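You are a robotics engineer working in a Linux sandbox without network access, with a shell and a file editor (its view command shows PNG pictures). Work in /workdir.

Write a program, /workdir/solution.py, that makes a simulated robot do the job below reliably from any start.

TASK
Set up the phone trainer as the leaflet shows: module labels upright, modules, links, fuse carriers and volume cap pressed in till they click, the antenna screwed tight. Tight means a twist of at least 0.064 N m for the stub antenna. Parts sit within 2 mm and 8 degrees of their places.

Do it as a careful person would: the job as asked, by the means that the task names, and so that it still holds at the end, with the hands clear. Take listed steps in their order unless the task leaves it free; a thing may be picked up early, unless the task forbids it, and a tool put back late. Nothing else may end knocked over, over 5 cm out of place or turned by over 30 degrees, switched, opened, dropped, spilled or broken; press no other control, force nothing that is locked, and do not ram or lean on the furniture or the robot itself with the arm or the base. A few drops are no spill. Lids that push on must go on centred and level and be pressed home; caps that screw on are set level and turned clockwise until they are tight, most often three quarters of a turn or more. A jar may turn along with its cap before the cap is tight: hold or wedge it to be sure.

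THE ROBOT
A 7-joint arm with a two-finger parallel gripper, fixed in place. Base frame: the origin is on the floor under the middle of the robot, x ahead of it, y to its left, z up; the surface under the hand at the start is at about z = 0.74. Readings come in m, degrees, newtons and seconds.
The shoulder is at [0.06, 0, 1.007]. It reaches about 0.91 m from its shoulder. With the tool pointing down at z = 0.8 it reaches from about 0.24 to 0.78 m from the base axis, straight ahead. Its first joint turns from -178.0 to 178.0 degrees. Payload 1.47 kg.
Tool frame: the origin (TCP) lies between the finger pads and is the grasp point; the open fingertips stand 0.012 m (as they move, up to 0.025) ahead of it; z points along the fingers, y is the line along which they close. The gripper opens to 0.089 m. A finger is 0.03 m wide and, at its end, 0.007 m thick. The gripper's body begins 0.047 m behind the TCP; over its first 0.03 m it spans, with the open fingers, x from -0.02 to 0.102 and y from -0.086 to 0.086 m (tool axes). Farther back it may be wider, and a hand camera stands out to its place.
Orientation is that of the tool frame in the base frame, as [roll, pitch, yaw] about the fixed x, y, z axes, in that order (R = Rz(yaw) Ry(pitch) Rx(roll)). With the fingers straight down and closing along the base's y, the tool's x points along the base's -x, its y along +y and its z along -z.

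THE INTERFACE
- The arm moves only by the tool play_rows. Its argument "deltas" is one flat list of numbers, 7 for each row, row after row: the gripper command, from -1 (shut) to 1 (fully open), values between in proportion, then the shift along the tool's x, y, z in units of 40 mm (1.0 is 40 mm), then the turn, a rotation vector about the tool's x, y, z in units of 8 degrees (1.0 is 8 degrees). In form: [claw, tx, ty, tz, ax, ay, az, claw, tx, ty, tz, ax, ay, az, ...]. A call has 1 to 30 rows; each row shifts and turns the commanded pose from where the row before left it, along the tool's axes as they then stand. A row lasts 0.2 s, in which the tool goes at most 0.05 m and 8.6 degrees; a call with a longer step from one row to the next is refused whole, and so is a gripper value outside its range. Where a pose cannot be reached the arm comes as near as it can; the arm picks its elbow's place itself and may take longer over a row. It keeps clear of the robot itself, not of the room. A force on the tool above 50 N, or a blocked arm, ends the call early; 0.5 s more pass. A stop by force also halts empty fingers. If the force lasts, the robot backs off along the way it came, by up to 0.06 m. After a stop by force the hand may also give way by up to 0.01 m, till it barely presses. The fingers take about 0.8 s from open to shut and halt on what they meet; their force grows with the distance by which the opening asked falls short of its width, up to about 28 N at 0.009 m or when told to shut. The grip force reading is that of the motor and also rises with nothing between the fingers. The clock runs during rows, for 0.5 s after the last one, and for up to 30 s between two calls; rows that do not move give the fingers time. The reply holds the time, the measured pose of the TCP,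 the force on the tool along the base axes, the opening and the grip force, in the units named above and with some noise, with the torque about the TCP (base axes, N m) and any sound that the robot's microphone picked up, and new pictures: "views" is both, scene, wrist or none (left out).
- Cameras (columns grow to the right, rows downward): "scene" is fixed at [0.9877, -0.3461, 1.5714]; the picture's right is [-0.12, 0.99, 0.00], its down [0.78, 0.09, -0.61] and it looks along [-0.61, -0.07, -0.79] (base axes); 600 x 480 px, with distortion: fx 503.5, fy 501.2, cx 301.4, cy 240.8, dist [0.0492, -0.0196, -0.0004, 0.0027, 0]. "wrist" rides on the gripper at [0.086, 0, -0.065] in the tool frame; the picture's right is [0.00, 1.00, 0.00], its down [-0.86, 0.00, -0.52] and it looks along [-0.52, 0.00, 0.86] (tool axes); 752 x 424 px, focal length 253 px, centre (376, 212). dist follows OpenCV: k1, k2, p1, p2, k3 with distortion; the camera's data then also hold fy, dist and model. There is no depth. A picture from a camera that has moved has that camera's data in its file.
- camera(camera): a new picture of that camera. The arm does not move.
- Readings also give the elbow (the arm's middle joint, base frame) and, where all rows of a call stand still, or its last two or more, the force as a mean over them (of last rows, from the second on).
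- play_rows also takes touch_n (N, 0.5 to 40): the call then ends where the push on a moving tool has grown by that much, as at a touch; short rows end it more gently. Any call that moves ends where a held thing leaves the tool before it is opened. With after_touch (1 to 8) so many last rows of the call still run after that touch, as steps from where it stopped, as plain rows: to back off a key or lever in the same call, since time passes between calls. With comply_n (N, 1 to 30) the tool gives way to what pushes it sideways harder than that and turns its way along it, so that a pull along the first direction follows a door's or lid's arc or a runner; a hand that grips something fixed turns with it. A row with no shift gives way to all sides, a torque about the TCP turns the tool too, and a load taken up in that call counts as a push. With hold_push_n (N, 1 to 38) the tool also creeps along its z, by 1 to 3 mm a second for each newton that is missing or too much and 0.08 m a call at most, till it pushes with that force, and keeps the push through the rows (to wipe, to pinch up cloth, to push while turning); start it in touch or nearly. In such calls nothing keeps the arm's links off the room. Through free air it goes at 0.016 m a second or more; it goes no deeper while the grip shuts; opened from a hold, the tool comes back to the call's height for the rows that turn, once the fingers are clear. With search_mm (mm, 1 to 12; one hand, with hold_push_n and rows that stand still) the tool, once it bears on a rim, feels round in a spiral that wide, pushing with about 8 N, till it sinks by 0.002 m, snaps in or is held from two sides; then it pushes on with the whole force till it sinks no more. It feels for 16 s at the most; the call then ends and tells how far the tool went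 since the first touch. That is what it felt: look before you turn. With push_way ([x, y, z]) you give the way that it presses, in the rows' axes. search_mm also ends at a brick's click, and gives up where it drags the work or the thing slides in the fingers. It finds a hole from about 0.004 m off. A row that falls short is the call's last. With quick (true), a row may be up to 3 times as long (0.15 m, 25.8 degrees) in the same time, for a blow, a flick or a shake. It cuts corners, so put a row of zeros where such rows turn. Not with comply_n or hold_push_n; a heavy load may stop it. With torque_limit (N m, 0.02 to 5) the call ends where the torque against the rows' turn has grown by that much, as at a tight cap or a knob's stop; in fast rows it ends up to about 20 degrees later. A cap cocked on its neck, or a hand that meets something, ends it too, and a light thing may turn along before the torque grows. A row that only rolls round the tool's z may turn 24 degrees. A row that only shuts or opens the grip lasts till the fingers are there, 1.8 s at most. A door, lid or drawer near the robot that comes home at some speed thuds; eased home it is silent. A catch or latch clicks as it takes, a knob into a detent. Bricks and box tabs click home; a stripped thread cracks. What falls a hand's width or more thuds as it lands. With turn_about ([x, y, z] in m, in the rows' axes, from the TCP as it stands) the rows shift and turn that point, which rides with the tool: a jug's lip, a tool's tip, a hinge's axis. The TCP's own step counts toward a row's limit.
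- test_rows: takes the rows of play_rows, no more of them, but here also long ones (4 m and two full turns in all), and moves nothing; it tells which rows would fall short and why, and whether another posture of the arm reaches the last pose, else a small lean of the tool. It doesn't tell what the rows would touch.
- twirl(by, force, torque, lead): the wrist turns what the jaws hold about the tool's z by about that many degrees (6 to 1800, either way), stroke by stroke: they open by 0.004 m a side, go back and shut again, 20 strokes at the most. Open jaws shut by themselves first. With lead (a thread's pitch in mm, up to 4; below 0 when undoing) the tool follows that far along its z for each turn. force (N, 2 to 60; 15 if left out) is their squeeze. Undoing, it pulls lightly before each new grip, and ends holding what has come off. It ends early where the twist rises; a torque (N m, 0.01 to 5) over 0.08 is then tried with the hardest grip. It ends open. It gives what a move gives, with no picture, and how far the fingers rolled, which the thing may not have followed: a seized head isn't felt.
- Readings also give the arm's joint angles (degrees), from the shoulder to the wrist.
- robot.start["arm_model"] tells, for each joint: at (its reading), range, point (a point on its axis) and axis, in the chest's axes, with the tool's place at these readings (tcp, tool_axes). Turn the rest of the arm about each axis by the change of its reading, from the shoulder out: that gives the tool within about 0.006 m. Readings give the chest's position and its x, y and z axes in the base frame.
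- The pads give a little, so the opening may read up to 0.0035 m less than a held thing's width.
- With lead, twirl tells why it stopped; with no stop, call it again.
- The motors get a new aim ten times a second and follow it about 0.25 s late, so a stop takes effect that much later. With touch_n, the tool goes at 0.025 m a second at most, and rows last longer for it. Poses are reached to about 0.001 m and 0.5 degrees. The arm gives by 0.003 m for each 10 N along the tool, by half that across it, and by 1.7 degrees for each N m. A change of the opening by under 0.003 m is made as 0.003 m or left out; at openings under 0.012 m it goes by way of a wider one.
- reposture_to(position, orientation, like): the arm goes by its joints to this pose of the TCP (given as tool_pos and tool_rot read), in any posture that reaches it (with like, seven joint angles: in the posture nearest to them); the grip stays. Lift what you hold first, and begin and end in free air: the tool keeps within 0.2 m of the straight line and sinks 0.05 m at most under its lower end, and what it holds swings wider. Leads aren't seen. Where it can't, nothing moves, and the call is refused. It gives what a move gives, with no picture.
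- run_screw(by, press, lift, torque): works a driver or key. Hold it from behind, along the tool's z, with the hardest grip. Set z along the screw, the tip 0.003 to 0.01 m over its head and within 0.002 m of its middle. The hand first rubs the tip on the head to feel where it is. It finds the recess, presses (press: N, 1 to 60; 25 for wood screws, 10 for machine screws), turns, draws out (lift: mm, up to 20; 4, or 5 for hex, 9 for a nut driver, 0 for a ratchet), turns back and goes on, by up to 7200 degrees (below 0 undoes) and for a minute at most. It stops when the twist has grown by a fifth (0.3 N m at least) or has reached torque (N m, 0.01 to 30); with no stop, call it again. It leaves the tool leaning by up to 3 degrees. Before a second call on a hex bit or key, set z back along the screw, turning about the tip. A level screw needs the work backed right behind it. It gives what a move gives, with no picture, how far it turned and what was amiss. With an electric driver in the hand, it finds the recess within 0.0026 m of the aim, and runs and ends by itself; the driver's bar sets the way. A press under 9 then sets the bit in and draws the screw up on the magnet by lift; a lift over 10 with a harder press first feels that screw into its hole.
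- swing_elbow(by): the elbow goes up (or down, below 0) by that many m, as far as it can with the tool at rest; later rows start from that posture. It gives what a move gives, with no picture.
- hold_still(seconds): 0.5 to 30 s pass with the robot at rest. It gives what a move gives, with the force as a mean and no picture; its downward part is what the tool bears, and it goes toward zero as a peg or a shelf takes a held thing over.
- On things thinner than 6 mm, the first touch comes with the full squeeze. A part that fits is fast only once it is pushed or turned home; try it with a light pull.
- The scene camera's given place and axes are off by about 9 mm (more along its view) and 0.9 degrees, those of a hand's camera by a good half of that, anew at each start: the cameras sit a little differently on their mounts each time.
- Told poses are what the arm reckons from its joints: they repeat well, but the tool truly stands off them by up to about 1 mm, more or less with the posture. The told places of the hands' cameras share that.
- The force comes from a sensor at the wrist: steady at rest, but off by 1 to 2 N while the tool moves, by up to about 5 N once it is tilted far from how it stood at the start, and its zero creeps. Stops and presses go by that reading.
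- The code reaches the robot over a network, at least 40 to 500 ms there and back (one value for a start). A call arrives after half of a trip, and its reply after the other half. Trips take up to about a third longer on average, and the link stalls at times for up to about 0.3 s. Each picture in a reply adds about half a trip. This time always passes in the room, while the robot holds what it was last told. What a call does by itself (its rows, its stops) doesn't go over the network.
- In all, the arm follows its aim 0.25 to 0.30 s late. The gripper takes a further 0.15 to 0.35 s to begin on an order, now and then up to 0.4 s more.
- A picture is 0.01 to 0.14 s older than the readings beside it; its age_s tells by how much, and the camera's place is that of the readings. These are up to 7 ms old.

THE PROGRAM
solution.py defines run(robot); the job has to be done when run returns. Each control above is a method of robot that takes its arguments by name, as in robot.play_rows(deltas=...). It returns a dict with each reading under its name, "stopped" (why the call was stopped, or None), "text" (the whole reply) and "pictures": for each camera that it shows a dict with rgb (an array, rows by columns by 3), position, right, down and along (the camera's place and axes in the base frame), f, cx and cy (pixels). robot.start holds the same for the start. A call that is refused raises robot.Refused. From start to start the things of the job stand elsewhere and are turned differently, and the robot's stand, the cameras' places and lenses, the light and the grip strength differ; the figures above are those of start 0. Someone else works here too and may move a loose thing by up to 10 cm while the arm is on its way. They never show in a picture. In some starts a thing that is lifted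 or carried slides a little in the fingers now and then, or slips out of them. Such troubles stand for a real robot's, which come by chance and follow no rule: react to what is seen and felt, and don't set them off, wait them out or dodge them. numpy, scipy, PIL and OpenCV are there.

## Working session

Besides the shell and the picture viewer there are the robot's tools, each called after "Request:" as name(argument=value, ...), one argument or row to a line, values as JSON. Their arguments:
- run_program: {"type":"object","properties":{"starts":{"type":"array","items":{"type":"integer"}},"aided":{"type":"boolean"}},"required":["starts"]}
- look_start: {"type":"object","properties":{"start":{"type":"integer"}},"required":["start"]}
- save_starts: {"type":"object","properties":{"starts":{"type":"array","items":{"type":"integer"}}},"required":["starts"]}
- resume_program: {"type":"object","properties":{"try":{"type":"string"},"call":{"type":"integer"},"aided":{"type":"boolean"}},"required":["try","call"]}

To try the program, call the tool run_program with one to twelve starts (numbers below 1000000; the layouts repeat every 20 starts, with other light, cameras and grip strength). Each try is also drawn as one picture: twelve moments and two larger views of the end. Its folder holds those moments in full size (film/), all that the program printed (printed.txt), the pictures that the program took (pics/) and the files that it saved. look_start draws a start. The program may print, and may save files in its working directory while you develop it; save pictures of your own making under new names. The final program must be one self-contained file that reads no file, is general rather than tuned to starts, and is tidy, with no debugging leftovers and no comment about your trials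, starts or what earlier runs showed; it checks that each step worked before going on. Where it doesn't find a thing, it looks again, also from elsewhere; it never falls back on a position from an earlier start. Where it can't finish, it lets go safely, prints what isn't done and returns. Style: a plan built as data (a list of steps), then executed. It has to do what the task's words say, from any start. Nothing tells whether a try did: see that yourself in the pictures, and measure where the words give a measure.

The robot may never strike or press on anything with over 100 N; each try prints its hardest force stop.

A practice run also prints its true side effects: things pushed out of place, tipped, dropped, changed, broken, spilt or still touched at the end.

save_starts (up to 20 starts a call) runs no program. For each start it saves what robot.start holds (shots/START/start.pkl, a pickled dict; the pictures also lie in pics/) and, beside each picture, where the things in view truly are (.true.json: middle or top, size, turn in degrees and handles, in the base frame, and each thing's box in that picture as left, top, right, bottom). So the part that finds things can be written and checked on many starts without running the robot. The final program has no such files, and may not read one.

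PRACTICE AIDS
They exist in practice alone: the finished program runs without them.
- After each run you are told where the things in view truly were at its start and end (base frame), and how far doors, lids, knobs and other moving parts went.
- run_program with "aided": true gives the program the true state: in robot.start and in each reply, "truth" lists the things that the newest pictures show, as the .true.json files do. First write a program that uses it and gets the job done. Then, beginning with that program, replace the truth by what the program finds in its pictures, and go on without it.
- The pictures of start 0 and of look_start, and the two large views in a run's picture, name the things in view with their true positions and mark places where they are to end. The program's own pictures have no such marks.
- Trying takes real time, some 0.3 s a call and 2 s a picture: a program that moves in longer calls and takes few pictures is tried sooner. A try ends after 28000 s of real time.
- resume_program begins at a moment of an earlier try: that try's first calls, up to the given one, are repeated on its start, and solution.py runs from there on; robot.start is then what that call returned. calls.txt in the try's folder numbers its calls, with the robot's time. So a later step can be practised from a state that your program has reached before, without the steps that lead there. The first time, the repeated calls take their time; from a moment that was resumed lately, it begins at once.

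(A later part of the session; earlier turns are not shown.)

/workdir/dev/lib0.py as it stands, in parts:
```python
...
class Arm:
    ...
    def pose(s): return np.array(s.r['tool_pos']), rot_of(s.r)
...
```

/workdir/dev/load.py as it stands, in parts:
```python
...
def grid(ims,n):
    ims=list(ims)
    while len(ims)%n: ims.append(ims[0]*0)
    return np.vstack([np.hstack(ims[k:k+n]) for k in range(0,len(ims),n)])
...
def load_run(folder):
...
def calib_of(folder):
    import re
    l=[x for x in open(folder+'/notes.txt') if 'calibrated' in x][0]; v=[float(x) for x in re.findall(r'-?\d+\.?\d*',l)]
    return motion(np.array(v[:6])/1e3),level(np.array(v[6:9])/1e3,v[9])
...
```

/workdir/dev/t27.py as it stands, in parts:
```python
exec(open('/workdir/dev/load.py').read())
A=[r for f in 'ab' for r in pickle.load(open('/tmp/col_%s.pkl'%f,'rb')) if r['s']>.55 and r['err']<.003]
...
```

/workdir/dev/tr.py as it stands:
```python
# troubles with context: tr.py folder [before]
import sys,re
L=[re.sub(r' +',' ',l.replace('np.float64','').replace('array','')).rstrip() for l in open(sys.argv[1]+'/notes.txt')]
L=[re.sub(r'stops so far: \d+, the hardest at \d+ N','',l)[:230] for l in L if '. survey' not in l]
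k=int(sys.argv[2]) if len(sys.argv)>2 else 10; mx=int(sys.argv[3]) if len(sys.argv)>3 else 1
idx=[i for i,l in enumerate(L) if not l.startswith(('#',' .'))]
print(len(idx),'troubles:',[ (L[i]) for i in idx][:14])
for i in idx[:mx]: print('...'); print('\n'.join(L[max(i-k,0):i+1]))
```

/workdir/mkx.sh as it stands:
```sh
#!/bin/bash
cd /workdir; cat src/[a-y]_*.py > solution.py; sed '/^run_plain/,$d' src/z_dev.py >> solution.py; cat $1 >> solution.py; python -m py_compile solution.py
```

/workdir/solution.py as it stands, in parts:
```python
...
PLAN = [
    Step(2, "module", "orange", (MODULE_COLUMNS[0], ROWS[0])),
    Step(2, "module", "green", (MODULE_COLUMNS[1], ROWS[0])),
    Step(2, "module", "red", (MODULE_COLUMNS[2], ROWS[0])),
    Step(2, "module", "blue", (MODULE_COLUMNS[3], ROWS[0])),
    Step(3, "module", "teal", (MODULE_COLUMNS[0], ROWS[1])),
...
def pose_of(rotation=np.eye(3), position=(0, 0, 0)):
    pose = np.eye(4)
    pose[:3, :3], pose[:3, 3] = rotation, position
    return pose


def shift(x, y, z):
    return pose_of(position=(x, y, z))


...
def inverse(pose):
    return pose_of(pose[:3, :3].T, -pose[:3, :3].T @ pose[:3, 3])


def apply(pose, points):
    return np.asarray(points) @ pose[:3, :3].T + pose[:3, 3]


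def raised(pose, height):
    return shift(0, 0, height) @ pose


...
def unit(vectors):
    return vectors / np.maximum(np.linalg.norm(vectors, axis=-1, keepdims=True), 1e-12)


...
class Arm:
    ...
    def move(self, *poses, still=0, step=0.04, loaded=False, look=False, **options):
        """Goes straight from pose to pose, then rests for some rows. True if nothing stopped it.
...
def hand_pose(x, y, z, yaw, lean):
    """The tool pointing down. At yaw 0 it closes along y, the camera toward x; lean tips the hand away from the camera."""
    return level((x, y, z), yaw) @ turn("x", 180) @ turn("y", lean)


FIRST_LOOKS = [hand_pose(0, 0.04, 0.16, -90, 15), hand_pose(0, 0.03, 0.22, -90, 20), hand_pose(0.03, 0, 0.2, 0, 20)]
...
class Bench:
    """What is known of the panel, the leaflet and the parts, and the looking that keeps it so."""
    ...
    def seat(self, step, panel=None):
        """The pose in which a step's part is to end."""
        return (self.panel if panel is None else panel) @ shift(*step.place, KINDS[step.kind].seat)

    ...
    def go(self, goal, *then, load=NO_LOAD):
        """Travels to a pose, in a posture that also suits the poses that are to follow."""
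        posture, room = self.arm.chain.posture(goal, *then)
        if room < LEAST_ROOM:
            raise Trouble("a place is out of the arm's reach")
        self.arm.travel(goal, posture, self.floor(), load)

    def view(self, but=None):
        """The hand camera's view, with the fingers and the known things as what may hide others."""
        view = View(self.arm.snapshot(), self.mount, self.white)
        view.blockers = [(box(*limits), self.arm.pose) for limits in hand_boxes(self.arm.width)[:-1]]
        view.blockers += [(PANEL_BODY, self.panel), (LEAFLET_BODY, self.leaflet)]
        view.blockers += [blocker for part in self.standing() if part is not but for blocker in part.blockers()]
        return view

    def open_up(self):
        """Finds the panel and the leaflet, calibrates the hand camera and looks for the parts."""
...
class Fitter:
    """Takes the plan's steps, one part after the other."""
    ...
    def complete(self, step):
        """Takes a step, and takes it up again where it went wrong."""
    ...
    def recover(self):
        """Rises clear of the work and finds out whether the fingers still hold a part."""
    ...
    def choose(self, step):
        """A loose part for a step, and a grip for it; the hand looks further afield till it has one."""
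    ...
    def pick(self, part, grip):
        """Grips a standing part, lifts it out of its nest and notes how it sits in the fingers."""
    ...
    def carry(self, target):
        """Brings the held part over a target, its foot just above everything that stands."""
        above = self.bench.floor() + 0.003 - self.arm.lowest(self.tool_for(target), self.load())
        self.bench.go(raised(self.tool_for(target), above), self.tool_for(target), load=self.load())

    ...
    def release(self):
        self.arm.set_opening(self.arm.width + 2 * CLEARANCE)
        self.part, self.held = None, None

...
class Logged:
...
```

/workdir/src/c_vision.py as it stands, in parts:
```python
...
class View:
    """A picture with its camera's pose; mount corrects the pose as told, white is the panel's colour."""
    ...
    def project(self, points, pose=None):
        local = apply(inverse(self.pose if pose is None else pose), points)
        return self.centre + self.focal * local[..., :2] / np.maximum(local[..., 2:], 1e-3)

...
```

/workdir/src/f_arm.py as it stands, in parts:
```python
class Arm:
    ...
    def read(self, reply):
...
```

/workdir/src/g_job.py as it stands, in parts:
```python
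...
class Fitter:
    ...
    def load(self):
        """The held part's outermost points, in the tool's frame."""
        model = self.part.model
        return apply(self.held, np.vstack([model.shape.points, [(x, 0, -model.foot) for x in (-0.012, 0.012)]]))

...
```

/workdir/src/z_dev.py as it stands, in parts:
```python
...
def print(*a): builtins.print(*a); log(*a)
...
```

Request:
run_program(
  starts=[12,13,14,15,16,17,18,19],
)

```text
start 12: the program ran to its end; ended at 1059 s after 552 calls; force stops 0; side effects: none; picture: runs/016_start12/film.png
truly, at the start (base frame, m): phone trainer panel middle [0.414, -0.484, 0.764], turned 45.0 degrees; orange charger module middle [0.214, -0.67, 0.762], turned 45.0 degrees; green battery module middle [0.067, -0.704, 0.762], turned 45.0 degrees; red power module middle [0.226, -0.771, 0.762], turned 45.0 degrees; blue processor module middle [0.158, -0.613, 0.762], turned 45.0 degrees; teal display module middle [0.169, -0.715, 0.762], turned 45.0 degrees; yellow audio module middle [0.271, -0.726, 0.762], turned 45.0 degrees; purple memory module middle [0.112, -0.658, 0.762], turned 45.0 degrees; white radio module middle [0.124, -0.76, 0.762], turned 45.0 degrees; black bridging link middle [0.486, -0.25, 0.761], turned 45.0 degrees; black bridging link middle [0.571, -0.165, 0.761], turned 45.0 degrees; black bridging link middle [0.572, -0.251, 0.761], turned 45.0 degrees; black bridging link middle [0.614, -0.209, 0.761], turned 45.0 degrees; black bridging link middle [0.573, -0.337, 0.761], turned 45.0 degrees; black bridging link middle [0.66, -0.339, 0.761], turned 45.0 degrees; red bridging link middle [0.528, -0.207, 0.761], turned 45.0 degrees
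truly, at the end (base frame, m): phone trainer panel middle [0.413, -0.484, 0.764], turned 45.0 degrees; orange charger module middle [0.281, -0.529, 0.78], turned 45.0 degrees; green battery module middle [0.34, -0.47, 0.781], turned 45.0 degrees; red power module middle [0.399, -0.41, 0.781], turned 45.0 degrees; blue processor module middle [0.459, -0.351, 0.781], turned 45.0 degrees; teal display module middle [0.325, -0.573, 0.78], turned 45.0 degrees; yellow audio module middle [0.384, -0.514, 0.781], turned 45.0 degrees; purple memory module middle [0.443, -0.454, 0.781], turned 45.0 degrees; white radio module middle [0.502, -0.395, 0.78], turned 45.0 degrees; black bridging link middle [0.473, -0.424, 0.78], turned 45.0 degrees; black bridging link middle [0.413, -0.484, 0.78], turned 45.0 degrees; black bridging link middle [0.369, -0.44, 0.78], turned 46.0 degrees; black bridging link middle [0.354, -0.543, 0.78], turned 46.0 degrees; black bridging link middle [0.31, -0.5, 0.78], turned 45.0 degrees; black bridging link middle [0.429, -0.381, 0.78], turned 45.0 degrees; red bridging link middle [0.511, -0.477, 0.78], turned 45.0 degrees

start 13: the program ran to its end; ended at 1081 s after 596 calls; force stops 4, the hardest at 50 N; side effects: none; picture: runs/016_start13/film.png
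truly, at the start (base frame, m): phone trainer panel middle [0.414, -0.484, 0.764], turned 45.0 degrees; orange charger module middle [0.214, -0.67, 0.762], turned 45.0 degrees; green battery module middle [0.067, -0.704, 0.762], turned 45.0 degrees; red power module middle [0.226, -0.771, 0.762], turned 45.0 degrees; blue processor module middle [0.158, -0.613, 0.762], turned 45.0 degrees; teal display module middle [0.169, -0.715, 0.762], turned 45.0 degrees; yellow audio module middle [0.271, -0.726, 0.762], turned 45.0 degrees; purple memory module middle [0.112, -0.658, 0.762], turned 45.0 degrees; white radio module middle [0.124, -0.76, 0.762], turned 45.0 degrees; black bridging link middle [0.486, -0.25, 0.761], turned 45.0 degrees; black bridging link middle [0.571, -0.165, 0.761], turned 45.0 degrees; black bridging link middle [0.572, -0.251, 0.761], turned 45.0 degrees; black bridging link middle [0.614, -0.209, 0.761], turned 45.0 degrees; black bridging link middle [0.573, -0.337, 0.761], turned 45.0 degrees; black bridging link middle [0.66, -0.339, 0.761], turned 45.0 degrees; red bridging link middle [0.528, -0.207, 0.761], turned 45.0 degrees
truly, at the end (base frame, m): phone trainer panel middle [0.414, -0.484, 0.764], turned 45.0 degrees; orange charger module middle [0.281, -0.529, 0.781], turned 45.0 degrees; green battery module middle [0.34, -0.47, 0.781], turned 45.0 degrees; red power module middle [0.4, -0.411, 0.781], turned 45.0 degrees; blue processor module middle [0.459, -0.351, 0.78], turned 45.0 degrees; teal display module middle [0.325, -0.573, 0.781], turned 45.0 degrees; yellow audio module middle [0.384, -0.514, 0.781], turned 45.0 degrees; purple memory module middle [0.443, -0.455, 0.781], turned 45.0 degrees; white radio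 module middle [0.503, -0.395, 0.78], turned 45.0 degrees; black bridging link middle [0.37, -0.44, 0.78], turned 45.0 degrees; black bridging link middle [0.473, -0.425, 0.78], turned 45.0 degrees; black bridging link middle [0.429, -0.381, 0.78], turned 45.0 degrees; black bridging link middle [0.414, -0.484, 0.78], turned 44.0 degrees; black bridging link middle [0.311, -0.5, 0.78], turned 45.0 degrees; black bridging link middle [0.354, -0.544, 0.78], turned 45.0 degrees; red bridging link middle [0.405, -0.583, 0.78], turned 45.0 degrees

start 14: the program ran to its end; ended at 1139 s after 590 calls; force stops 3, the hardest at 50 N; side effects: none; picture: runs/016_start14/film.png
truly, at the start (base frame, m): phone trainer panel middle [0.414, -0.484, 0.764], turned 45.0 degrees; orange charger module middle [0.214, -0.67, 0.762], turned 45.0 degrees; green battery module middle [0.067, -0.704, 0.762], turned 45.0 degrees; red power module middle [0.226, -0.771, 0.762], turned 45.0 degrees; blue processor module middle [0.158, -0.613, 0.762], turned 45.0 degrees; teal display module middle [0.169, -0.715, 0.762], turned 45.0 degrees; yellow audio module middle [0.271, -0.726, 0.762], turned 45.0 degrees; purple memory module middle [0.112, -0.658, 0.762], turned 45.0 degrees; white radio module middle [0.124, -0.76, 0.762], turned 45.0 degrees; black bridging link middle [0.486, -0.25, 0.761], turned 45.0 degrees; black bridging link middle [0.571, -0.165, 0.761], turned 45.0 degrees; black bridging link middle [0.572, -0.251, 0.761], turned 45.0 degrees; black bridging link middle [0.614, -0.209, 0.761], turned 45.0 degrees; black bridging link middle [0.573, -0.337, 0.761], turned 45.0 degrees; black bridging link middle [0.66, -0.339, 0.761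], turned 45.0 degrees; red bridging link middle [0.528, -0.207, 0.761], turned 45.0 degrees
truly, at the end (base frame, m): phone trainer panel middle [0.414, -0.484, 0.764], turned 45.0 degrees; orange charger module middle [0.281, -0.529, 0.78], turned 45.0 degrees; green battery module middle [0.34, -0.47, 0.78], turned 45.0 degrees; red power module middle [0.4, -0.411, 0.781], turned 45.0 degrees; blue processor module middle [0.459, -0.351, 0.781], turned 45.0 degrees; teal display module middle [0.325, -0.573, 0.781], turned 45.0 degrees; yellow audio module middle [0.384, -0.514, 0.781], turned 45.0 degrees; purple memory module middle [0.444, -0.454, 0.781], turned 45.0 degrees; white radio module middle [0.503, -0.395, 0.781], turned 45.0 degrees; black bridging link middle [0.37, -0.44, 0.78], turned 45.0 degrees; black bridging link middle [0.473, -0.425, 0.78], turned 45.0 degrees; black bridging link middle [0.429, -0.381, 0.78], turned 45.0 degrees; black bridging link middle [0.414, -0.484, 0.78], turned 45.0 degrees; black bridging link middle [0.311, -0.5, 0.78], turned 45.0 degrees; black bridging link middle [0.355, -0.544, 0.78], turned 45.0 degrees; red bridging link middle [0.512, -0.477, 0.78], turned 45.0 degrees

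start 15: the program ran to its end; ended at 1035 s after 563 calls; force stops 2, the hardest at 50 N; side effects: none; picture: runs/016_start15/film.png
truly, at the start (base frame, m): phone trainer panel middle [0.414, -0.484, 0.764], turned 45.0 degrees; orange charger module middle [0.214, -0.67, 0.762], turned 45.0 degrees; green battery module middle [0.067, -0.704, 0.762], turned 45.0 degrees; red power module middle [0.226, -0.771, 0.762], turned 45.0 degrees; blue processor module middle [0.158, -0.613, 0.762], turned 45.0 degrees; teal display module middle [0.169, -0.715, 0.762], turned 45.0 degrees; yellow audio module middle [0.271, -0.726, 0.762], turned 45.0 degrees; purple memory module middle [0.112, -0.658, 0.762], turned 45.0 degrees; white radio module middle [0.124, -0.76, 0.762], turned 45.0 degrees; black bridging link middle [0.486, -0.25, 0.761], turned 45.0 degrees; black bridging link middle [0.571, -0.165, 0.761], turned 45.0 degrees; black bridging link middle [0.572, -0.251, 0.761], turned 45.0 degrees; black bridging link middle [0.614, -0.209, 0.761], turned 45.0 degrees; black bridging link middle [0.573, -0.337, 0.761], turned 45.0 degrees; black bridging link middle [0.66, -0.339, 0.761], turned 45.0 degrees; red bridging link middle [0.528, -0.207, 0.761], turned 45.0 degrees
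truly, at the end (base frame, m): phone trainer panel middle [0.413, -0.483, 0.764], turned 45.0 degrees; orange charger module middle [0.28, -0.529, 0.781], turned 45.0 degrees; green battery module middle [0.339, -0.469, 0.781], turned 45.0 degrees; red power module middle [0.398, -0.409, 0.781], turned 45.0 degrees; blue processor module middle [0.457, -0.35, 0.781], turned 45.0 degrees; teal display module middle [0.324, -0.572, 0.781], turned 45.0 degrees; yellow audio module middle [0.383, -0.513, 0.781], turned 45.0 degrees; purple memory module middle [0.442, -0.453, 0.78], turned 45.0 degrees; white radio module middle [0.501, -0.393, 0.781], turned 45.0 degrees; black bridging link middle [0.368, -0.439, 0.78], turned 45.0 degrees; black bridging link middle [0.471, -0.423, 0.78], turned 45.0 degrees; black bridging link middle [0.427, -0.379, 0.78], turned 45.0 degrees; black bridging link middle [0.413, -0.483, 0.78], turned 45.0 degrees; black bridging link middle [0.309, -0.499, 0.78], turned 45.0 degrees; black bridging link middle [0.354, -0.543, 0.78], turned 46.0 degrees; red bridging link middle [0.51, -0.475, 0.78], turned 45.0 degrees

start 16: the program ran to its end; ended at 1138 s after 565 calls; force stops 1, the hardest at 50 N; side effects: none; picture: runs/016_start16/film.png
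truly, at the start (base frame, m): phone trainer panel middle [0.414, -0.484, 0.764], turned 45.0 degrees; orange charger module middle [0.214, -0.67, 0.762], turned 45.0 degrees; green battery module middle [0.067, -0.704, 0.762], turned 45.0 degrees; red power module middle [0.226, -0.771, 0.762], turned 45.0 degrees; blue processor module middle [0.158, -0.613, 0.762], turned 45.0 degrees; teal display module middle [0.169, -0.715, 0.762], turned 45.0 degrees; yellow audio module middle [0.271, -0.726, 0.762], turned 45.0 degrees; purple memory module middle [0.112, -0.658, 0.762], turned 45.0 degrees; white radio module middle [0.124, -0.76, 0.762], turned 45.0 degrees; black bridging link middle [0.486, -0.25, 0.761], turned 45.0 degrees; black bridging link middle [0.571, -0.165, 0.761], turned 45.0 degrees; black bridging link middle [0.572, -0.251, 0.761], turned 45.0 degrees; black bridging link middle [0.614, -0.209, 0.761], turned 45.0 degrees; black bridging link middle [0.573, -0.337, 0.761], turned 45.0 degrees; black bridging link middle [0.66, -0.339, 0.761], turned 45.0 degrees; red bridging link middle [0.528, -0.207, 0.761], turned 45.0 degrees
truly, at the end (base frame, m): phone trainer panel middle [0.414, -0.484, 0.764], turned 45.0 degrees; orange charger module middle [0.281, -0.529, 0.78], turned 45.0 degrees; green battery module middle [0.34, -0.47, 0.781], turned 45.0 degrees; red power module middle [0.4, -0.411, 0.78], turned 45.0 degrees; blue processor module middle [0.459, -0.351, 0.78], turned 45.0 degrees; teal display module middle [0.325, -0.573, 0.781], turned 45.0 degrees; yellow audio module middle [0.384, -0.514, 0.78], turned 45.0 degrees; purple memory module middle [0.443, -0.455, 0.78], turned 45.0 degrees; white radio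 module middle [0.503, -0.395, 0.781], turned 45.0 degrees; black bridging link middle [0.414, -0.484, 0.78], turned 45.0 degrees; black bridging link middle [0.354, -0.544, 0.78], turned 45.0 degrees; black bridging link middle [0.37, -0.44, 0.78], turned 45.0 degrees; black bridging link middle [0.429, -0.381, 0.78], turned 45.0 degrees; black bridging link middle [0.311, -0.5, 0.78], turned 45.0 degrees; black bridging link middle [0.473, -0.425, 0.78], turned 45.0 degrees; red bridging link middle [0.511, -0.477, 0.78], turned 45.0 degrees

start 17: the program ran to its end; ended at 1029 s after 561 calls; force stops 2, the hardest at 50 N; side effects: none; picture: runs/016_start17/film.png
truly, at the start (base frame, m): phone trainer panel middle [0.414, -0.484, 0.764], turned 45.0 degrees; orange charger module middle [0.214, -0.67, 0.762], turned 45.0 degrees; green battery module middle [0.067, -0.704, 0.762], turned 45.0 degrees; red power module middle [0.226, -0.771, 0.762], turned 45.0 degrees; blue processor module middle [0.158, -0.613, 0.762], turned 45.0 degrees; teal display module middle [0.169, -0.715, 0.762], turned 45.0 degrees; yellow audio module middle [0.271, -0.726, 0.762], turned 45.0 degrees; purple memory module middle [0.112, -0.658, 0.762], turned 45.0 degrees; white radio module middle [0.124, -0.76, 0.762], turned 45.0 degrees; black bridging link middle [0.486, -0.25, 0.761], turned 45.0 degrees; black bridging link middle [0.571, -0.165, 0.761], turned 45.0 degrees; black bridging link middle [0.572, -0.251, 0.761], turned 45.0 degrees; black bridging link middle [0.614, -0.209, 0.761], turned 45.0 degrees; black bridging link middle [0.573, -0.337, 0.761], turned 45.0 degrees; black bridging link middle [0.66, -0.339, 0.761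], turned 45.0 degrees; red bridging link middle [0.528, -0.207, 0.761], turned 45.0 degrees
truly, at the end (base frame, m): phone trainer panel middle [0.414, -0.484, 0.764], turned 45.0 degrees; orange charger module middle [0.281, -0.529, 0.781], turned 45.0 degrees; green battery module middle [0.34, -0.47, 0.781], turned 45.0 degrees; red power module middle [0.4, -0.41, 0.781], turned 45.0 degrees; blue processor module middle [0.459, -0.351, 0.781], turned 45.0 degrees; teal display module middle [0.325, -0.573, 0.781], turned 45.0 degrees; yellow audio module middle [0.384, -0.514, 0.781], turned 45.0 degrees; purple memory module middle [0.443, -0.454, 0.781], turned 45.0 degrees; white radio module middle [0.503, -0.395, 0.781], turned 45.0 degrees; black bridging link middle [0.37, -0.44, 0.78], turned 45.0 degrees; black bridging link middle [0.473, -0.425, 0.78], turned 45.0 degrees; black bridging link middle [0.429, -0.381, 0.78], turned 45.0 degrees; black bridging link middle [0.414, -0.484, 0.78], turned 45.0 degrees; black bridging link middle [0.31, -0.5, 0.78], turned 45.0 degrees; black bridging link middle [0.354, -0.543, 0.78], turned 45.0 degrees; red bridging link middle [0.511, -0.477, 0.78], turned 45.0 degrees

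start 18: the program ran to its end; ended at 1177 s after 582 calls; force stops 0; side effects: none; picture: runs/016_start18/film.png
truly, at the start (base frame, m): phone trainer panel middle [0.414, -0.484, 0.764], turned 45.0 degrees; orange charger module middle [0.214, -0.67, 0.762], turned 45.0 degrees; green battery module middle [0.067, -0.704, 0.762], turned 45.0 degrees; red power module middle [0.226, -0.771, 0.762], turned 45.0 degrees; blue processor module middle [0.158, -0.613, 0.762], turned 45.0 degrees; teal display module middle [0.169, -0.715, 0.762], turned 45.0 degrees; yellow audio module middle [0.271, -0.726, 0.762], turned 45.0 degrees; purple memory module middle [0.112, -0.658, 0.762], turned 45.0 degrees; white radio module middle [0.124, -0.76, 0.762], turned 45.0 degrees; black bridging link middle [0.486, -0.25, 0.761], turned 45.0 degrees; black bridging link middle [0.571, -0.165, 0.761], turned 45.0 degrees; black bridging link middle [0.572, -0.251, 0.761], turned 45.0 degrees; black bridging link middle [0.614, -0.209, 0.761], turned 45.0 degrees; black bridging link middle [0.573, -0.337, 0.761], turned 45.0 degrees; black bridging link middle [0.66, -0.339, 0.761], turned 45.0 degrees; red bridging link middle [0.528, -0.207, 0.761], turned 45.0 degrees
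truly, at the end (base frame, m): phone trainer panel middle [0.414, -0.484, 0.764], turned 45.0 degrees; orange charger module middle [0.281, -0.53, 0.78], turned 45.0 degrees; green battery module middle [0.34, -0.47, 0.78], turned 45.0 degrees; red power module middle [0.4, -0.411, 0.781], turned 45.0 degrees; blue processor module middle [0.459, -0.351, 0.781], turned 45.0 degrees; teal display module middle [0.325, -0.573, 0.781], turned 45.0 degrees; yellow audio module middle [0.384, -0.514, 0.781], turned 45.0 degrees; purple memory module middle [0.444, -0.455, 0.781], turned 45.0 degrees; white radio module middle [0.503, -0.395, 0.781], turned 45.0 degrees; black bridging link middle [0.473, -0.425, 0.78], turned 45.0 degrees; black bridging link middle [0.414, -0.484, 0.78], turned 45.0 degrees; black bridging link middle [0.37, -0.441, 0.78], turned 46.0 degrees; black bridging link middle [0.354, -0.544, 0.78], turned 45.0 degrees; black bridging link middle [0.311, -0.5, 0.78], turned 45.0 degrees; black bridging link middle [0.429, -0.381, 0.78], turned 45.0 degrees; red bridging link middle [0.511, -0.477, 0.78], turned 45.0 degrees

start 19: the program ran to its end; ended at 1085 s after 572 calls; force stops 1, the hardest at 50 N; side effects: none; picture: runs/016_start19/film.png
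truly, at the start (base frame, m): phone trainer panel middle [0.414, -0.484, 0.764], turned 45.0 degrees; orange charger module middle [0.214, -0.67, 0.762], turned 45.0 degrees; green battery module middle [0.067, -0.704, 0.762], turned 45.0 degrees; red power module middle [0.226, -0.771, 0.762], turned 45.0 degrees; blue processor module middle [0.158, -0.613, 0.762], turned 45.0 degrees; teal display module middle [0.169, -0.715, 0.762], turned 45.0 degrees; yellow audio module middle [0.271, -0.726, 0.762], turned 45.0 degrees; purple memory module middle [0.112, -0.658, 0.762], turned 45.0 degrees; white radio module middle [0.124, -0.76, 0.762], turned 45.0 degrees; black bridging link middle [0.486, -0.25, 0.761], turned 45.0 degrees; black bridging link middle [0.571, -0.165, 0.761], turned 45.0 degrees; black bridging link middle [0.572, -0.251, 0.761], turned 45.0 degrees; black bridging link middle [0.614, -0.209, 0.761], turned 45.0 degrees; black bridging link middle [0.573, -0.337, 0.761], turned 45.0 degrees; black bridging link middle [0.66, -0.339, 0.761], turned 45.0 degrees; red bridging link middle [0.528, -0.207, 0.761], turned 45.0 degrees
truly, at the end (base frame, m): phone trainer panel middle [0.414, -0.484, 0.764], turned 45.0 degrees; orange charger module middle [0.281, -0.529, 0.781], turned 45.0 degrees; green battery module middle [0.34, -0.47, 0.781], turned 45.0 degrees; red power module middle [0.4, -0.411, 0.781], turned 45.0 degrees; blue processor module middle [0.459, -0.351, 0.781], turned 45.0 degrees; teal display module middle [0.325, -0.573, 0.781], turned 45.0 degrees; yellow audio module middle [0.384, -0.514, 0.781], turned 45.0 degrees; purple memory module middle [0.444, -0.455, 0.781], turned 45.0 degrees; white radio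 module middle [0.503, -0.395, 0.781], turned 45.0 degrees; black bridging link middle [0.473, -0.425, 0.78], turned 45.0 degrees; black bridging link middle [0.414, -0.484, 0.78], turned 47.0 degrees; black bridging link middle [0.37, -0.44, 0.78], turned 45.0 degrees; black bridging link middle [0.354, -0.544, 0.78], turned 45.0 degrees; black bridging link middle [0.311, -0.5, 0.78], turned 45.0 degrees; black bridging link middle [0.429, -0.381, 0.78], turned 45.0 degrees; red bridging link middle [0.511, -0.477, 0.78], turned 45.0 degrees
```

```bash
cd /workdir; cat > dev/summ.py <<'EOF'
import sys,re,glob
for f in sorted(glob.glob('/workdir/runs/%s_*'%sys.argv[1])):
    L=open(f+'/notes.txt').read().split('\n')
    tr=[l[:110] for l in L if l and not l.startswith(('#',' '))]
    tw=[l for l in L if '. twist' in l]
    stops=[l.split()[0] for l in L if l.startswith('#') and re.search('above 50|blocked',l)]
    print(f.split('/')[-1],'searches',sum('search_mm' in l for l in L),'parks',sum('. parked' in l for l in L),'left',sum('left the tool' in l for l in L),'stops',stops,'twist',re.sub(r'\s+',' ',tw[-1])[9:34] if tw else None,tr)
EOF
python dev/summ.py 016; cat > dev/ends.py <<'EOF'
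import sys,glob,cv2,numpy as np,os
ims=[]
for f in sorted(glob.glob('/workdir/runs/%s_*'%sys.argv[1])):
    p=sorted(glob.glob(f+'/pics/*wrist.png'),key=lambda s:int(os.path.basename(s).split('_')[0]))[-1]
    im=cv2.imread(p)[0:300,150:600].copy(); cv2.putText(im,f.split('/')[-1],(5,15),0,.5,(0,0,255),1); ims.append(im)
while len(ims)%4: ims.append(ims[0]*0)
cv2.imwrite('/workdir/dev/a.png',np.vstack([np.hstack(ims[k:k+4]) for k in range(0,len(ims),4)]))
EOF
python dev/ends.py 016; grep -h "stopped" runs/016_start13/notes.txt | grep -v "search_mm" | cut -c1-260 | head
```

```text
016_start12 searches 3 parks 1 left 0 stops [] twist [-0.01 0. 0.11] -76.69999 []
016_start13 searches 5 parks 0 left 0 stops [] twist [0.02 0. 0.09] -77.9 []
016_start14 searches 2 parks 1 left 0 stops [] twist [ 0.03 -0.04 0.11] -75.7 []
016_start15 searches 3 parks 0 left 0 stops [] twist [0.05 0.04 0.16] -89.8 []
016_start16 searches 2 parks 0 left 0 stops [] twist [0.02 0.03 0.1 ] -78.8000 []
016_start17 searches 3 parks 0 left 0 stops [] twist [ 0.01 -0.02 0.17] -75.6 []
016_start18 searches 5 parks 0 left 0 stops [] twist [0. 0.05 0.08] -80.4 []
016_start19 searches 2 parks 0 left 0 stops [] twist [0.02 0.01 0.12] -91.1 []
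#73 play t118 [-42.9  63.4  49.2] F [0.4 0.4 0.8] w 0.0 J [-57  24  -2 111   2  44 -15] heard: snap stopped in row 2: the force on the tool passed its limit at 50 N (the readings are from after the stop); the commanded pose is now the measured one
#134 play t229 [125.5  63.1  49.1] F [ 0.1 -0.7 24.3] w 0.0 J [-39  21  -2 115   2  43   2] heard: snap stopped in row 3: the force on the tool passed its limit at 50 N (the readings are from after the stop); the commanded pose is now the measured one
#165 play t292 [-125.4    2.3   49.3] F [-0.1 -3.2 25.7] w 0.0 J [-63  38  -3  88   2  53 -22] heard: snap stopped in row 3: the force on the tool passed its limit at 50 N (the readings are from after the stop); the commanded pose is now the measured one
#225 play t413 [40.9  1.5 49. ] F [ 0.3 -0.5 27.3] w 0.0 J [-48  32  -2  98   2  48  -6] heard: snap stopped in row 3: the force on the tool passed its limit at 50 N (the readings are from after the stop); the commanded pose is now the measured one
#589 twir t1071 [145.8  95.5  59.1] F [ 1.3 -0.7  0.1] w 0.018 J [-14  18 -26 120  11  45  29] fingers rolled: 331.0 strokes: 5 stopped: the twist at the wrist rose to the torque asked for
```

View /workdir/dev/a.png

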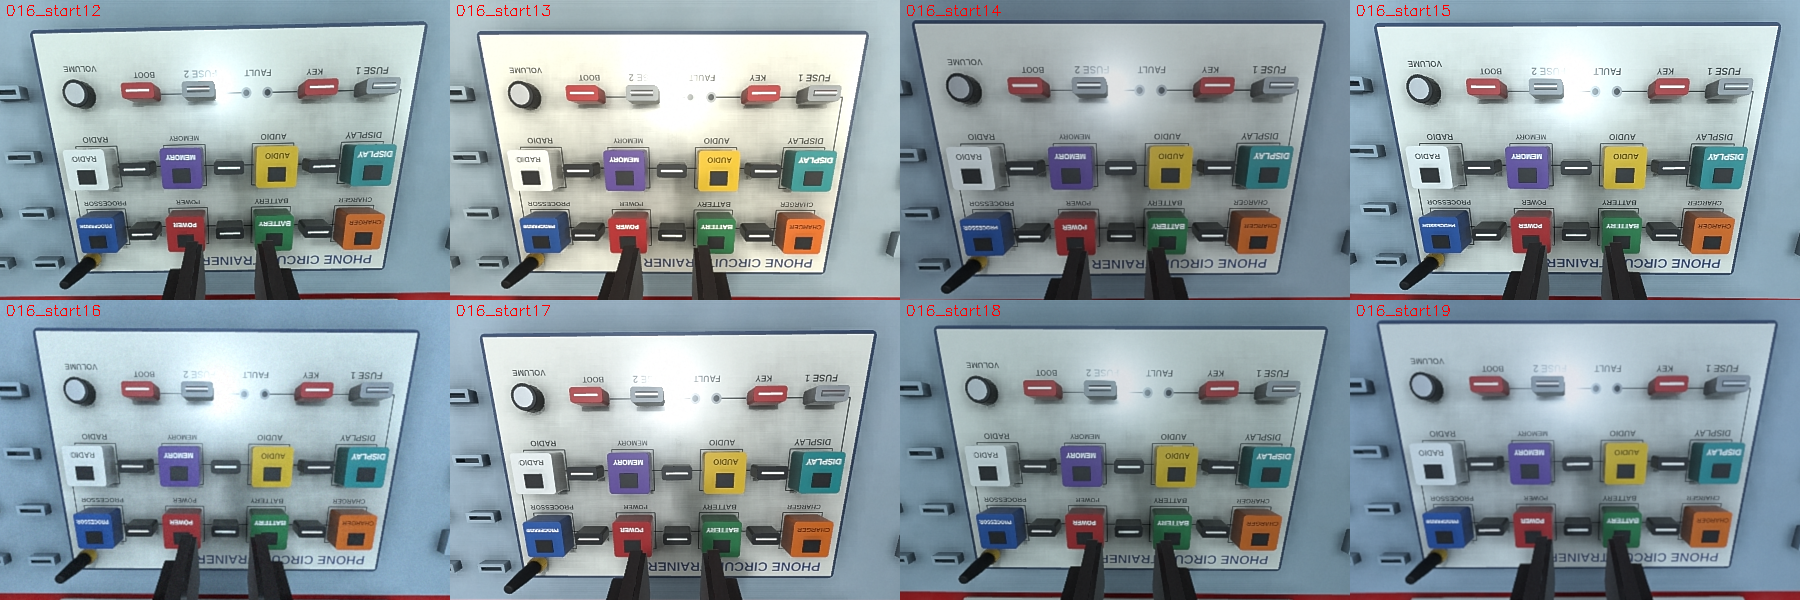

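```bash
cd /workdir && cp solution.py /tmp/solution_016.py && rm -rf /tmp/src_016 && cp -r src /tmp/src_016 && cat > dev/x_drop.py <<'EOF'

def run(robot):
    import pickle
    robot = Logged(robot); bench = Bench(robot); f = Fitter(bench); arm = bench.arm
    seed = int(robot.start['pictures']['wrist']['rgb'].astype(int).sum()); rng = np.random.default_rng(seed)
    drops = []
    try:
        bench.open_up()
        for k, step in enumerate(PLAN):
            try:
                if MOUNT and k < 8:
                    f.complete(step); continue
                f.pick(*f.choose(step))
                src = arm.pose @ f.held; seat = bench.seat(step); mode = rng.choice(3, p=(.15, .5, .35))
                if mode == 1:
                    s = rng.uniform(.15, .9); way = unit((seat[:3, 3] - src[:3, 3]) * (1, 1, 0))
                    mid = pose_of(seat[:3, :3], src[:3, 3] + s * (seat[:3, 3] - src[:3, 3]) - way * .12)
                    f.carry(mid); arm.opening = arm.width + .02
                    arm.move(shift(*(way * .16)) @ arm.pose, step=rng.uniform(.025, .045), still=3)
                else:
                    if mode == 2:
                        f.carry(seat); arm.move(raised(arm.pose, -rng.uniform(0, .025)))
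                    arm.opening = arm.width + .02
                    arm.move(shift(*rng.normal(0, .003, 2), 0) @ arm.pose, still=4)
                f.part = f.held = None
                at = apply(inverse(bench.panel), arm.pose[:3, 3]) - (way @ bench.panel[:3, :3] * .04 if mode == 1 else 0)
                arm.move(raised(arm.pose, .04)); calls = []
                for look in (hand_pose(at[0], at[1] + .03, .13, -90, 20), hand_pose(at[0] - .03, at[1], .10, 0, 15), hand_pose(at[0] + .02, at[1], .10, 180, 5)):
                    try: bench.go(bench.panel @ look); bench.view(); calls.append(robot.n)
                    except Trouble: pass
                drops.append(dict(step=tuple(step), mode=int(mode), at=at, calls=calls, mounted=[tuple(s) for s in bench.mounted], loose=[(p.kind, p.colour, p.pose) for p in bench.loose], nests=list(bench.nests), white=bench.white, leaflet=bench.leaflet))
            except Trouble as t:
                print(step.colour, step.kind, t); f.recover()
                if f.part is not None: f.release()
        for look in (hand_pose(-.3, .08, .15, -90, 20), FIRST_LOOKS[0], hand_pose(.29, .08, .15, -90, 20)):
            bench.go(bench.panel @ look); bench.view()
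    finally:
        pickle.dump(robot.log, open('log.pkl', 'wb')); pickle.dump(drops, open('drops.pkl', 'wb'))
EOF
./mkx.sh dev/x_drop.py; echo "MOUNT = False" >> solution.py; tail -3 solution.py
```

```text
    finally:
        pickle.dump(robot.log, open('log.pkl', 'wb')); pickle.dump(drops, open('drops.pkl', 'wb'))
MOUNT = False
```

Request:
run_program(
  starts=[12,14],
  aided=true,
)

```text
start 12: the program ran to its end; ended at 643 s after 298 calls; force stops 1, the hardest at 76 N; side effects: none; picture: runs/017_start12/film.png
truly, at the start (base frame, m): phone trainer panel middle [0.414, -0.484, 0.764], turned 45.0 degrees; orange charger module middle [0.214, -0.67, 0.762], turned 45.0 degrees; green battery module middle [0.067, -0.704, 0.762], turned 45.0 degrees; red power module middle [0.226, -0.771, 0.762], turned 45.0 degrees; blue processor module middle [0.158, -0.613, 0.762], turned 45.0 degrees; teal display module middle [0.169, -0.715, 0.762], turned 45.0 degrees; yellow audio module middle [0.271, -0.726, 0.762], turned 45.0 degrees; purple memory module middle [0.112, -0.658, 0.762], turned 45.0 degrees; white radio module middle [0.124, -0.76, 0.762], turned 45.0 degrees; black bridging link middle [0.486, -0.25, 0.761], turned 45.0 degrees; black bridging link middle [0.571, -0.165, 0.761], turned 45.0 degrees; black bridging link middle [0.572, -0.251, 0.761], turned 45.0 degrees; black bridging link middle [0.614, -0.209, 0.761], turned 45.0 degrees; black bridging link middle [0.573, -0.337, 0.761], turned 45.0 degrees; black bridging link middle [0.66, -0.339, 0.761], turned 45.0 degrees; red bridging link middle [0.528, -0.207, 0.761], turned 45.0 degrees
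truly, at the end (base frame, m): phone trainer panel middle [0.414, -0.484, 0.764], turned 45.0 degrees; orange charger module middle [0.195, -0.69, 0.766], turned 174.0 degrees; green battery module middle [0.13, -0.703, 0.761], turned -39.0 degrees; red power module middle [0.297, -0.639, 0.763], turned 45.0 degrees; blue processor module middle [0.352, -0.431, 0.792], turned -54.0 degrees; teal display module middle [0.169, -0.716, 0.762], turned 45.0 degrees; yellow audio module middle [0.396, -0.526, 0.789], turned 41.0 degrees; purple memory module middle [0.273, -0.567, 0.792], turned -136.0 degrees; white radio module middle [0.312, -0.608, 0.792], turned 82.0 degrees; black bridging link middle [0.445, -0.23, 0.75], turned 167.0 degrees; black bridging link middle [0.386, -0.452, 0.78], turned 24.0 degrees; black bridging link middle [0.414, -0.481, 0.78], turned 16.0 degrees; black bridging link middle [0.48, -0.428, 0.78], turned 45.0 degrees; black bridging link middle [0.539, -0.335, 0.75], turned 147.0 degrees; black bridging link middle [0.429, -0.381, 0.781], turned 44.0 degrees; red bridging link middle [0.506, -0.482, 0.782], turned 28.0 degrees
teal module the fingers met something on the way down
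black volume cap a place is out of the arm's reach

start 14: the program ran to its end; ended at 636 s after 289 calls; force stops 0; side effects: none; picture: runs/017_start14/film.png
truly, at the start (base frame, m): phone trainer panel middle [0.414, -0.484, 0.764], turned 45.0 degrees; orange charger module middle [0.214, -0.67, 0.762], turned 45.0 degrees; green battery module middle [0.067, -0.704, 0.762], turned 45.0 degrees; red power module middle [0.226, -0.771, 0.762], turned 45.0 degrees; blue processor module middle [0.158, -0.613, 0.762], turned 45.0 degrees; teal display module middle [0.169, -0.715, 0.762], turned 45.0 degrees; yellow audio module middle [0.271, -0.726, 0.762], turned 45.0 degrees; purple memory module middle [0.112, -0.658, 0.762], turned 45.0 degrees; white radio module middle [0.124, -0.76, 0.762], turned 45.0 degrees; black bridging link middle [0.486, -0.25, 0.761], turned 45.0 degrees; black bridging link middle [0.571, -0.165, 0.761], turned 45.0 degrees; black bridging link middle [0.572, -0.251, 0.761], turned 45.0 degrees; black bridging link middle [0.614, -0.209, 0.761], turned 45.0 degrees; black bridging link middle [0.573, -0.337, 0.761], turned 45.0 degrees; black bridging link middle [0.66, -0.339, 0.761], turned 45.0 degrees; red bridging link middle [0.528, -0.207, 0.761], turned 45.0 degrees
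truly, at the end (base frame, m): phone trainer panel middle [0.414, -0.484, 0.764], turned 45.0 degrees; orange charger module middle [0.229, -0.59, 0.761], turned -151.0 degrees; green battery module middle [0.145, -0.643, 0.786], turned 39.0 degrees; red power module middle [0.303, -0.591, 0.789], turned 48.0 degrees; blue processor module middle [0.158, -0.613, 0.762], turned 44.0 degrees; teal display module middle [0.198, -0.694, 0.769], turned -135.0 degrees; yellow audio module middle [0.281, -0.684, 0.762], turned -166.0 degrees; purple memory module middle [0.113, -0.659, 0.762], turned 45.0 degrees; white radio module middle [0.331, -0.487, 0.791], turned -58.0 degrees; black bridging link middle [0.518, -0.247, 0.75], turned 136.0 degrees; black bridging link middle [0.455, -0.406, 0.78], turned 44.0 degrees; black bridging link middle [0.593, -0.26, 0.754], turned 67.0 degrees; black bridging link middle [0.419, -0.487, 0.79], turned 46.0 degrees; black bridging link middle [0.297, -0.511, 0.787], turned 166.0 degrees; black bridging link middle [0.345, -0.523, 0.78], turned 43.0 degrees; red bridging link middle [0.616, -0.186, 0.757], turned -47.0 degrees
blue module the fingers met something on the way down
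purple module the fingers met something on the way down
```

```bash
cd /workdir && sed -i 's/^MOUNT = False/MOUNT = True/' solution.py; tail -1 solution.py
```

```text
MOUNT = True
```

Request:
run_program(
  starts=[13,16],
  aided=true,
)

```text
start 13: the program ran to its end; ended at 833 s after 456 calls; force stops 1, the hardest at 50 N; side effects: none; picture: runs/018_start13/film.png
truly, at the start (base frame, m): phone trainer panel middle [0.414, -0.484, 0.764], turned 45.0 degrees; orange charger module middle [0.214, -0.67, 0.762], turned 45.0 degrees; green battery module middle [0.067, -0.704, 0.762], turned 45.0 degrees; red power module middle [0.226, -0.771, 0.762], turned 45.0 degrees; blue processor module middle [0.158, -0.613, 0.762], turned 45.0 degrees; teal display module middle [0.169, -0.715, 0.762], turned 45.0 degrees; yellow audio module middle [0.271, -0.726, 0.762], turned 45.0 degrees; purple memory module middle [0.112, -0.658, 0.762], turned 45.0 degrees; white radio module middle [0.124, -0.76, 0.762], turned 45.0 degrees; black bridging link middle [0.486, -0.25, 0.761], turned 45.0 degrees; black bridging link middle [0.571, -0.165, 0.761], turned 45.0 degrees; black bridging link middle [0.572, -0.251, 0.761], turned 45.0 degrees; black bridging link middle [0.614, -0.209, 0.761], turned 45.0 degrees; black bridging link middle [0.573, -0.337, 0.761], turned 45.0 degrees; black bridging link middle [0.66, -0.339, 0.761], turned 45.0 degrees; red bridging link middle [0.528, -0.207, 0.761], turned 45.0 degrees
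truly, at the end (base frame, m): phone trainer panel middle [0.414, -0.484, 0.764], turned 45.0 degrees; orange charger module middle [0.281, -0.53, 0.781], turned 45.0 degrees; green battery module middle [0.34, -0.47, 0.781], turned 45.0 degrees; red power module middle [0.399, -0.411, 0.781], turned 45.0 degrees; blue processor module middle [0.459, -0.351, 0.781], turned 45.0 degrees; teal display module middle [0.325, -0.573, 0.781], turned 45.0 degrees; yellow audio module middle [0.384, -0.514, 0.781], turned 45.0 degrees; purple memory module middle [0.443, -0.455, 0.78], turned 45.0 degrees; white radio module middle [0.503, -0.395, 0.781], turned 45.0 degrees; black bridging link middle [0.461, -0.265, 0.755], turned -86.0 degrees; black bridging link middle [0.49, -0.433, 0.78], turned 42.0 degrees; black bridging link middle [0.544, -0.336, 0.754], turned 22.0 degrees; black bridging link middle [0.569, -0.255, 0.772], turned -145.0 degrees; black bridging link middle [0.33, -0.511, 0.78], turned 65.0 degrees; black bridging link middle [0.377, -0.565, 0.78], turned 45.0 degrees; red bridging link middle [0.406, -0.583, 0.781], turned 45.0 degrees
grey fuse carrier the arm was stopped: stopped in row 1: the held thing left the tool; the commanded pose is now the measured one
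black volume cap the fingers met something on the way down

start 16: the program ran to its end; ended at 985 s after 479 calls; force stops 1, the hardest at 50 N; side effects: none; picture: runs/018_start16/film.png
truly, at the start (base frame, m): phone trainer panel middle [0.414, -0.484, 0.764], turned 45.0 degrees; orange charger module middle [0.214, -0.67, 0.762], turned 45.0 degrees; green battery module middle [0.067, -0.704, 0.762], turned 45.0 degrees; red power module middle [0.226, -0.771, 0.762], turned 45.0 degrees; blue processor module middle [0.158, -0.613, 0.762], turned 45.0 degrees; teal display module middle [0.169, -0.715, 0.762], turned 45.0 degrees; yellow audio module middle [0.271, -0.726, 0.762], turned 45.0 degrees; purple memory module middle [0.112, -0.658, 0.762], turned 45.0 degrees; white radio module middle [0.124, -0.76, 0.762], turned 45.0 degrees; black bridging link middle [0.486, -0.25, 0.761], turned 45.0 degrees; black bridging link middle [0.571, -0.165, 0.761], turned 45.0 degrees; black bridging link middle [0.572, -0.251, 0.761], turned 45.0 degrees; black bridging link middle [0.614, -0.209, 0.761], turned 45.0 degrees; black bridging link middle [0.573, -0.337, 0.761], turned 45.0 degrees; black bridging link middle [0.66, -0.339, 0.761], turned 45.0 degrees; red bridging link middle [0.528, -0.207, 0.761], turned 45.0 degrees
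truly, at the end (base frame, m): phone trainer panel middle [0.414, -0.485, 0.764], turned 45.0 degrees; orange charger module middle [0.281, -0.53, 0.781], turned 45.0 degrees; green battery module middle [0.34, -0.47, 0.781], turned 45.0 degrees; red power module middle [0.4, -0.411, 0.78], turned 45.0 degrees; blue processor module middle [0.459, -0.352, 0.781], turned 45.0 degrees; teal display module middle [0.325, -0.573, 0.781], turned 45.0 degrees; yellow audio module middle [0.384, -0.514, 0.781], turned 45.0 degrees; purple memory module middle [0.443, -0.455, 0.78], turned 45.0 degrees; white radio module middle [0.503, -0.395, 0.781], turned 45.0 degrees; black bridging link middle [0.47, -0.427, 0.788], turned 61.0 degrees; black bridging link middle [0.414, -0.485, 0.781], turned 45.0 degrees; black bridging link middle [0.554, -0.271, 0.763], turned 46.0 degrees; black bridging link middle [0.594, -0.231, 0.765], turned -134.0 degrees; black bridging link middle [0.331, -0.516, 0.78], turned 33.0 degrees; black bridging link middle [0.585, -0.346, 0.756], turned 45.0 degrees; red bridging link middle [0.535, -0.343, 0.75], turned 41.0 degrees
purple module: the part does not go in
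```

```bash
cd /workdir && cat > dev/v2.py <<'EOF'
exec(open('/workdir/dev/load.py').read())
for out,folders in (('a',sys.argv[1:3]),('b',sys.argv[3:5])):
    ims=[]
    for folder in folders:
        R=load_run(folder); mount,panel=calib_of(folder); D=pickle.load(open(folder+'/drops.pkl','rb'))
        for k,d in enumerate(D):
            if not d['calls']: continue
            r=R[d['calls'][0]]; v=View(r['pictures']['wrist'],mount); px=v.project(apply(panel,(*d['at'][:2],0)))
            z=1.3; half=80
            M=np.array([[z,0,-z*(px[0]-half)],[0,z,-z*(px[1]-half)]],float)
            im=cv2.warpAffine(np.ascontiguousarray(r['pictures']['wrist']['rgb'][:,:,::-1]),M,(int(2*half*z),)*2,flags=cv2.INTER_CUBIC)
            cv2.putText(im,'%s:%d %s %s m%d'%(folder[-2:],k,d['step'][2],d['step'][1][:4],d['mode']),(3,13),0,.45,(0,0,255),1); ims.append(im)
    if ims: cv2.imwrite('dev/%s.png'%out,grid(ims,7))
EOF
python dev/v2.py runs/017_start12 runs/017_start14 runs/018_start13 runs/018_start16; python dev/tr.py runs/018_start13 6 1; python dev/tr.py runs/018_start16 16 1; grep -h "passed its limit" runs/017_start12/notes.txt | cut -c1-200
```

```text
2 troubles: ['grey fuse carrier the arm was stopped: stopped in row 1: the held thing left the tool; the commanded pose is now the measured one', 'black volume cap the fingers met something on the way down']
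...
#421 play t776 [336.5 -9. 12.5] F [ 1. -0.4 -0.3] w 0.026 J [-23 47 0 79 0 54 -68] touch_n wrist
 . around (([ 0.25, -0.1 , 0.13]), (0.8605449720796704)) [ 0.28 -0.34 0.15]
#422 play t778 [336.5 -8.8 12.5] F [ 1. -0.3 -0.2] w 0.012 J [-23 47 0 79 0 54 -68] wrist
 . gripped [-0.24 -0. 0.01 0.84 -0.24 6.02] [336.59 -9.23 -17.83] [-0.27 0.48 29.61]
#423 play t780 [336.3 -9.1 83.7] F [ 1.1 -0.5 -0.3] w 0.012 J [-23 41 1 76 0 62 -68]
#424 play t781 [314.8 -13.2 80.5] F [ 1.2 -0.5 -0.3] w 0.0 J [-25 40 0 78 0 61 -69] stopped in row 1: the held thing left the tool; the commanded pose is now the measured one
grey fuse carrier the arm was stopped: stopped in row 1: the held thing left the tool; the commanded pose is now the measured one
1 troubles: ['purple module: the part does not go in']
...
#223 play t416 [-336.4 90.4 84.2] F [0. 0. 0.2] w 0.0359 J [-84 44 -2 71 1 65 -41]
#224 repo t419 [40. -1.2 77.7] F [0.3 0.1 0.1] w 0.0359 J [-49 31 -1 95 0 54 -5]
#225 play t421 [41.2 -0.4 77.7] F [ 0. 0.1 -0. ] w 0.0359 J [-49 30 -1 95 0 54 -5] wrist
 . held [-0.13 -0.25 0.59] 0.7 or [ -0.17 -1.53 1.32 -31.29 -1.28 1.18] 0.73 0.0359
 . panel [ 0.14 0.46 -0.17 1.14 -0.3 0.5 ] 0.96 20
#226 play t424 [41. -0.3 45.8] F [ 0.1 0.1 -0.1] w 0.0359 J [-49 33 -1 96 1 50 -6] touch_n wrist
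 . held [ 0.04 -0.11 0.62] 0.64 or [ 0.07 -2.1 1.98 -37.97 -0.58 0.72] 0.83 0.0359
 . panel [ 0.34 -0.14 0.17 1.14 -0.14 -0.29] 0.96 14
#227 play t426 [42. -0. 37.7] F [-0. 0.3 0.7] w 0.0359 J [-49 34 -1 96 1 50 -5] touch_n TOUCH
 . inserted [ 0.39 0.52 9.56 2.39 -0.93 -3.7 ]
#228 play t428 [42. -0. 37.] F [0. 2.5 4. ] w 0.0359 J [-49 34 -1 96 1 50 -5]
#229 play t429 [42. 0.4 36.3] F [0. 2. 6.4] w 0.0359 J [-49 34 -1 97 1 49 -5]
#230 play t431 [42. 0.6 35.8] F [-0.1 2.1 9.1] w 0.0359 J [-49 34 -1 97 1 49 -5]
#231 play t432 [41.9 0.4 36.6] F [0. 0.3 2.3] w 0.0359 J [-49 34 -1 96 1 50 -5]
#232 play t441 [41.1 1.2 36.5] F [-0.1 1.3 7.6] w 0.0359 J [-49 33 -1 99 1 47 -6] search_mm the tool went since the first touch: [-0.0012, 0.0003, 0.0] stopped in row 5: it sank and bears again, or is held from two sides; the comm
 . searched [ -0.38 0.96 8.37 -25.51 -6.26 6.87]
purple module: the part does not go in
#143 play t300 [ 1.3 60.5 61.4] F [ 0.7  4.6 17.9] w 0.032 J [ -54   22   -1  111    1   47 -100] stopped in row 3: the force on the tool passed its limit at 76 N (the readings are from after the stop
```

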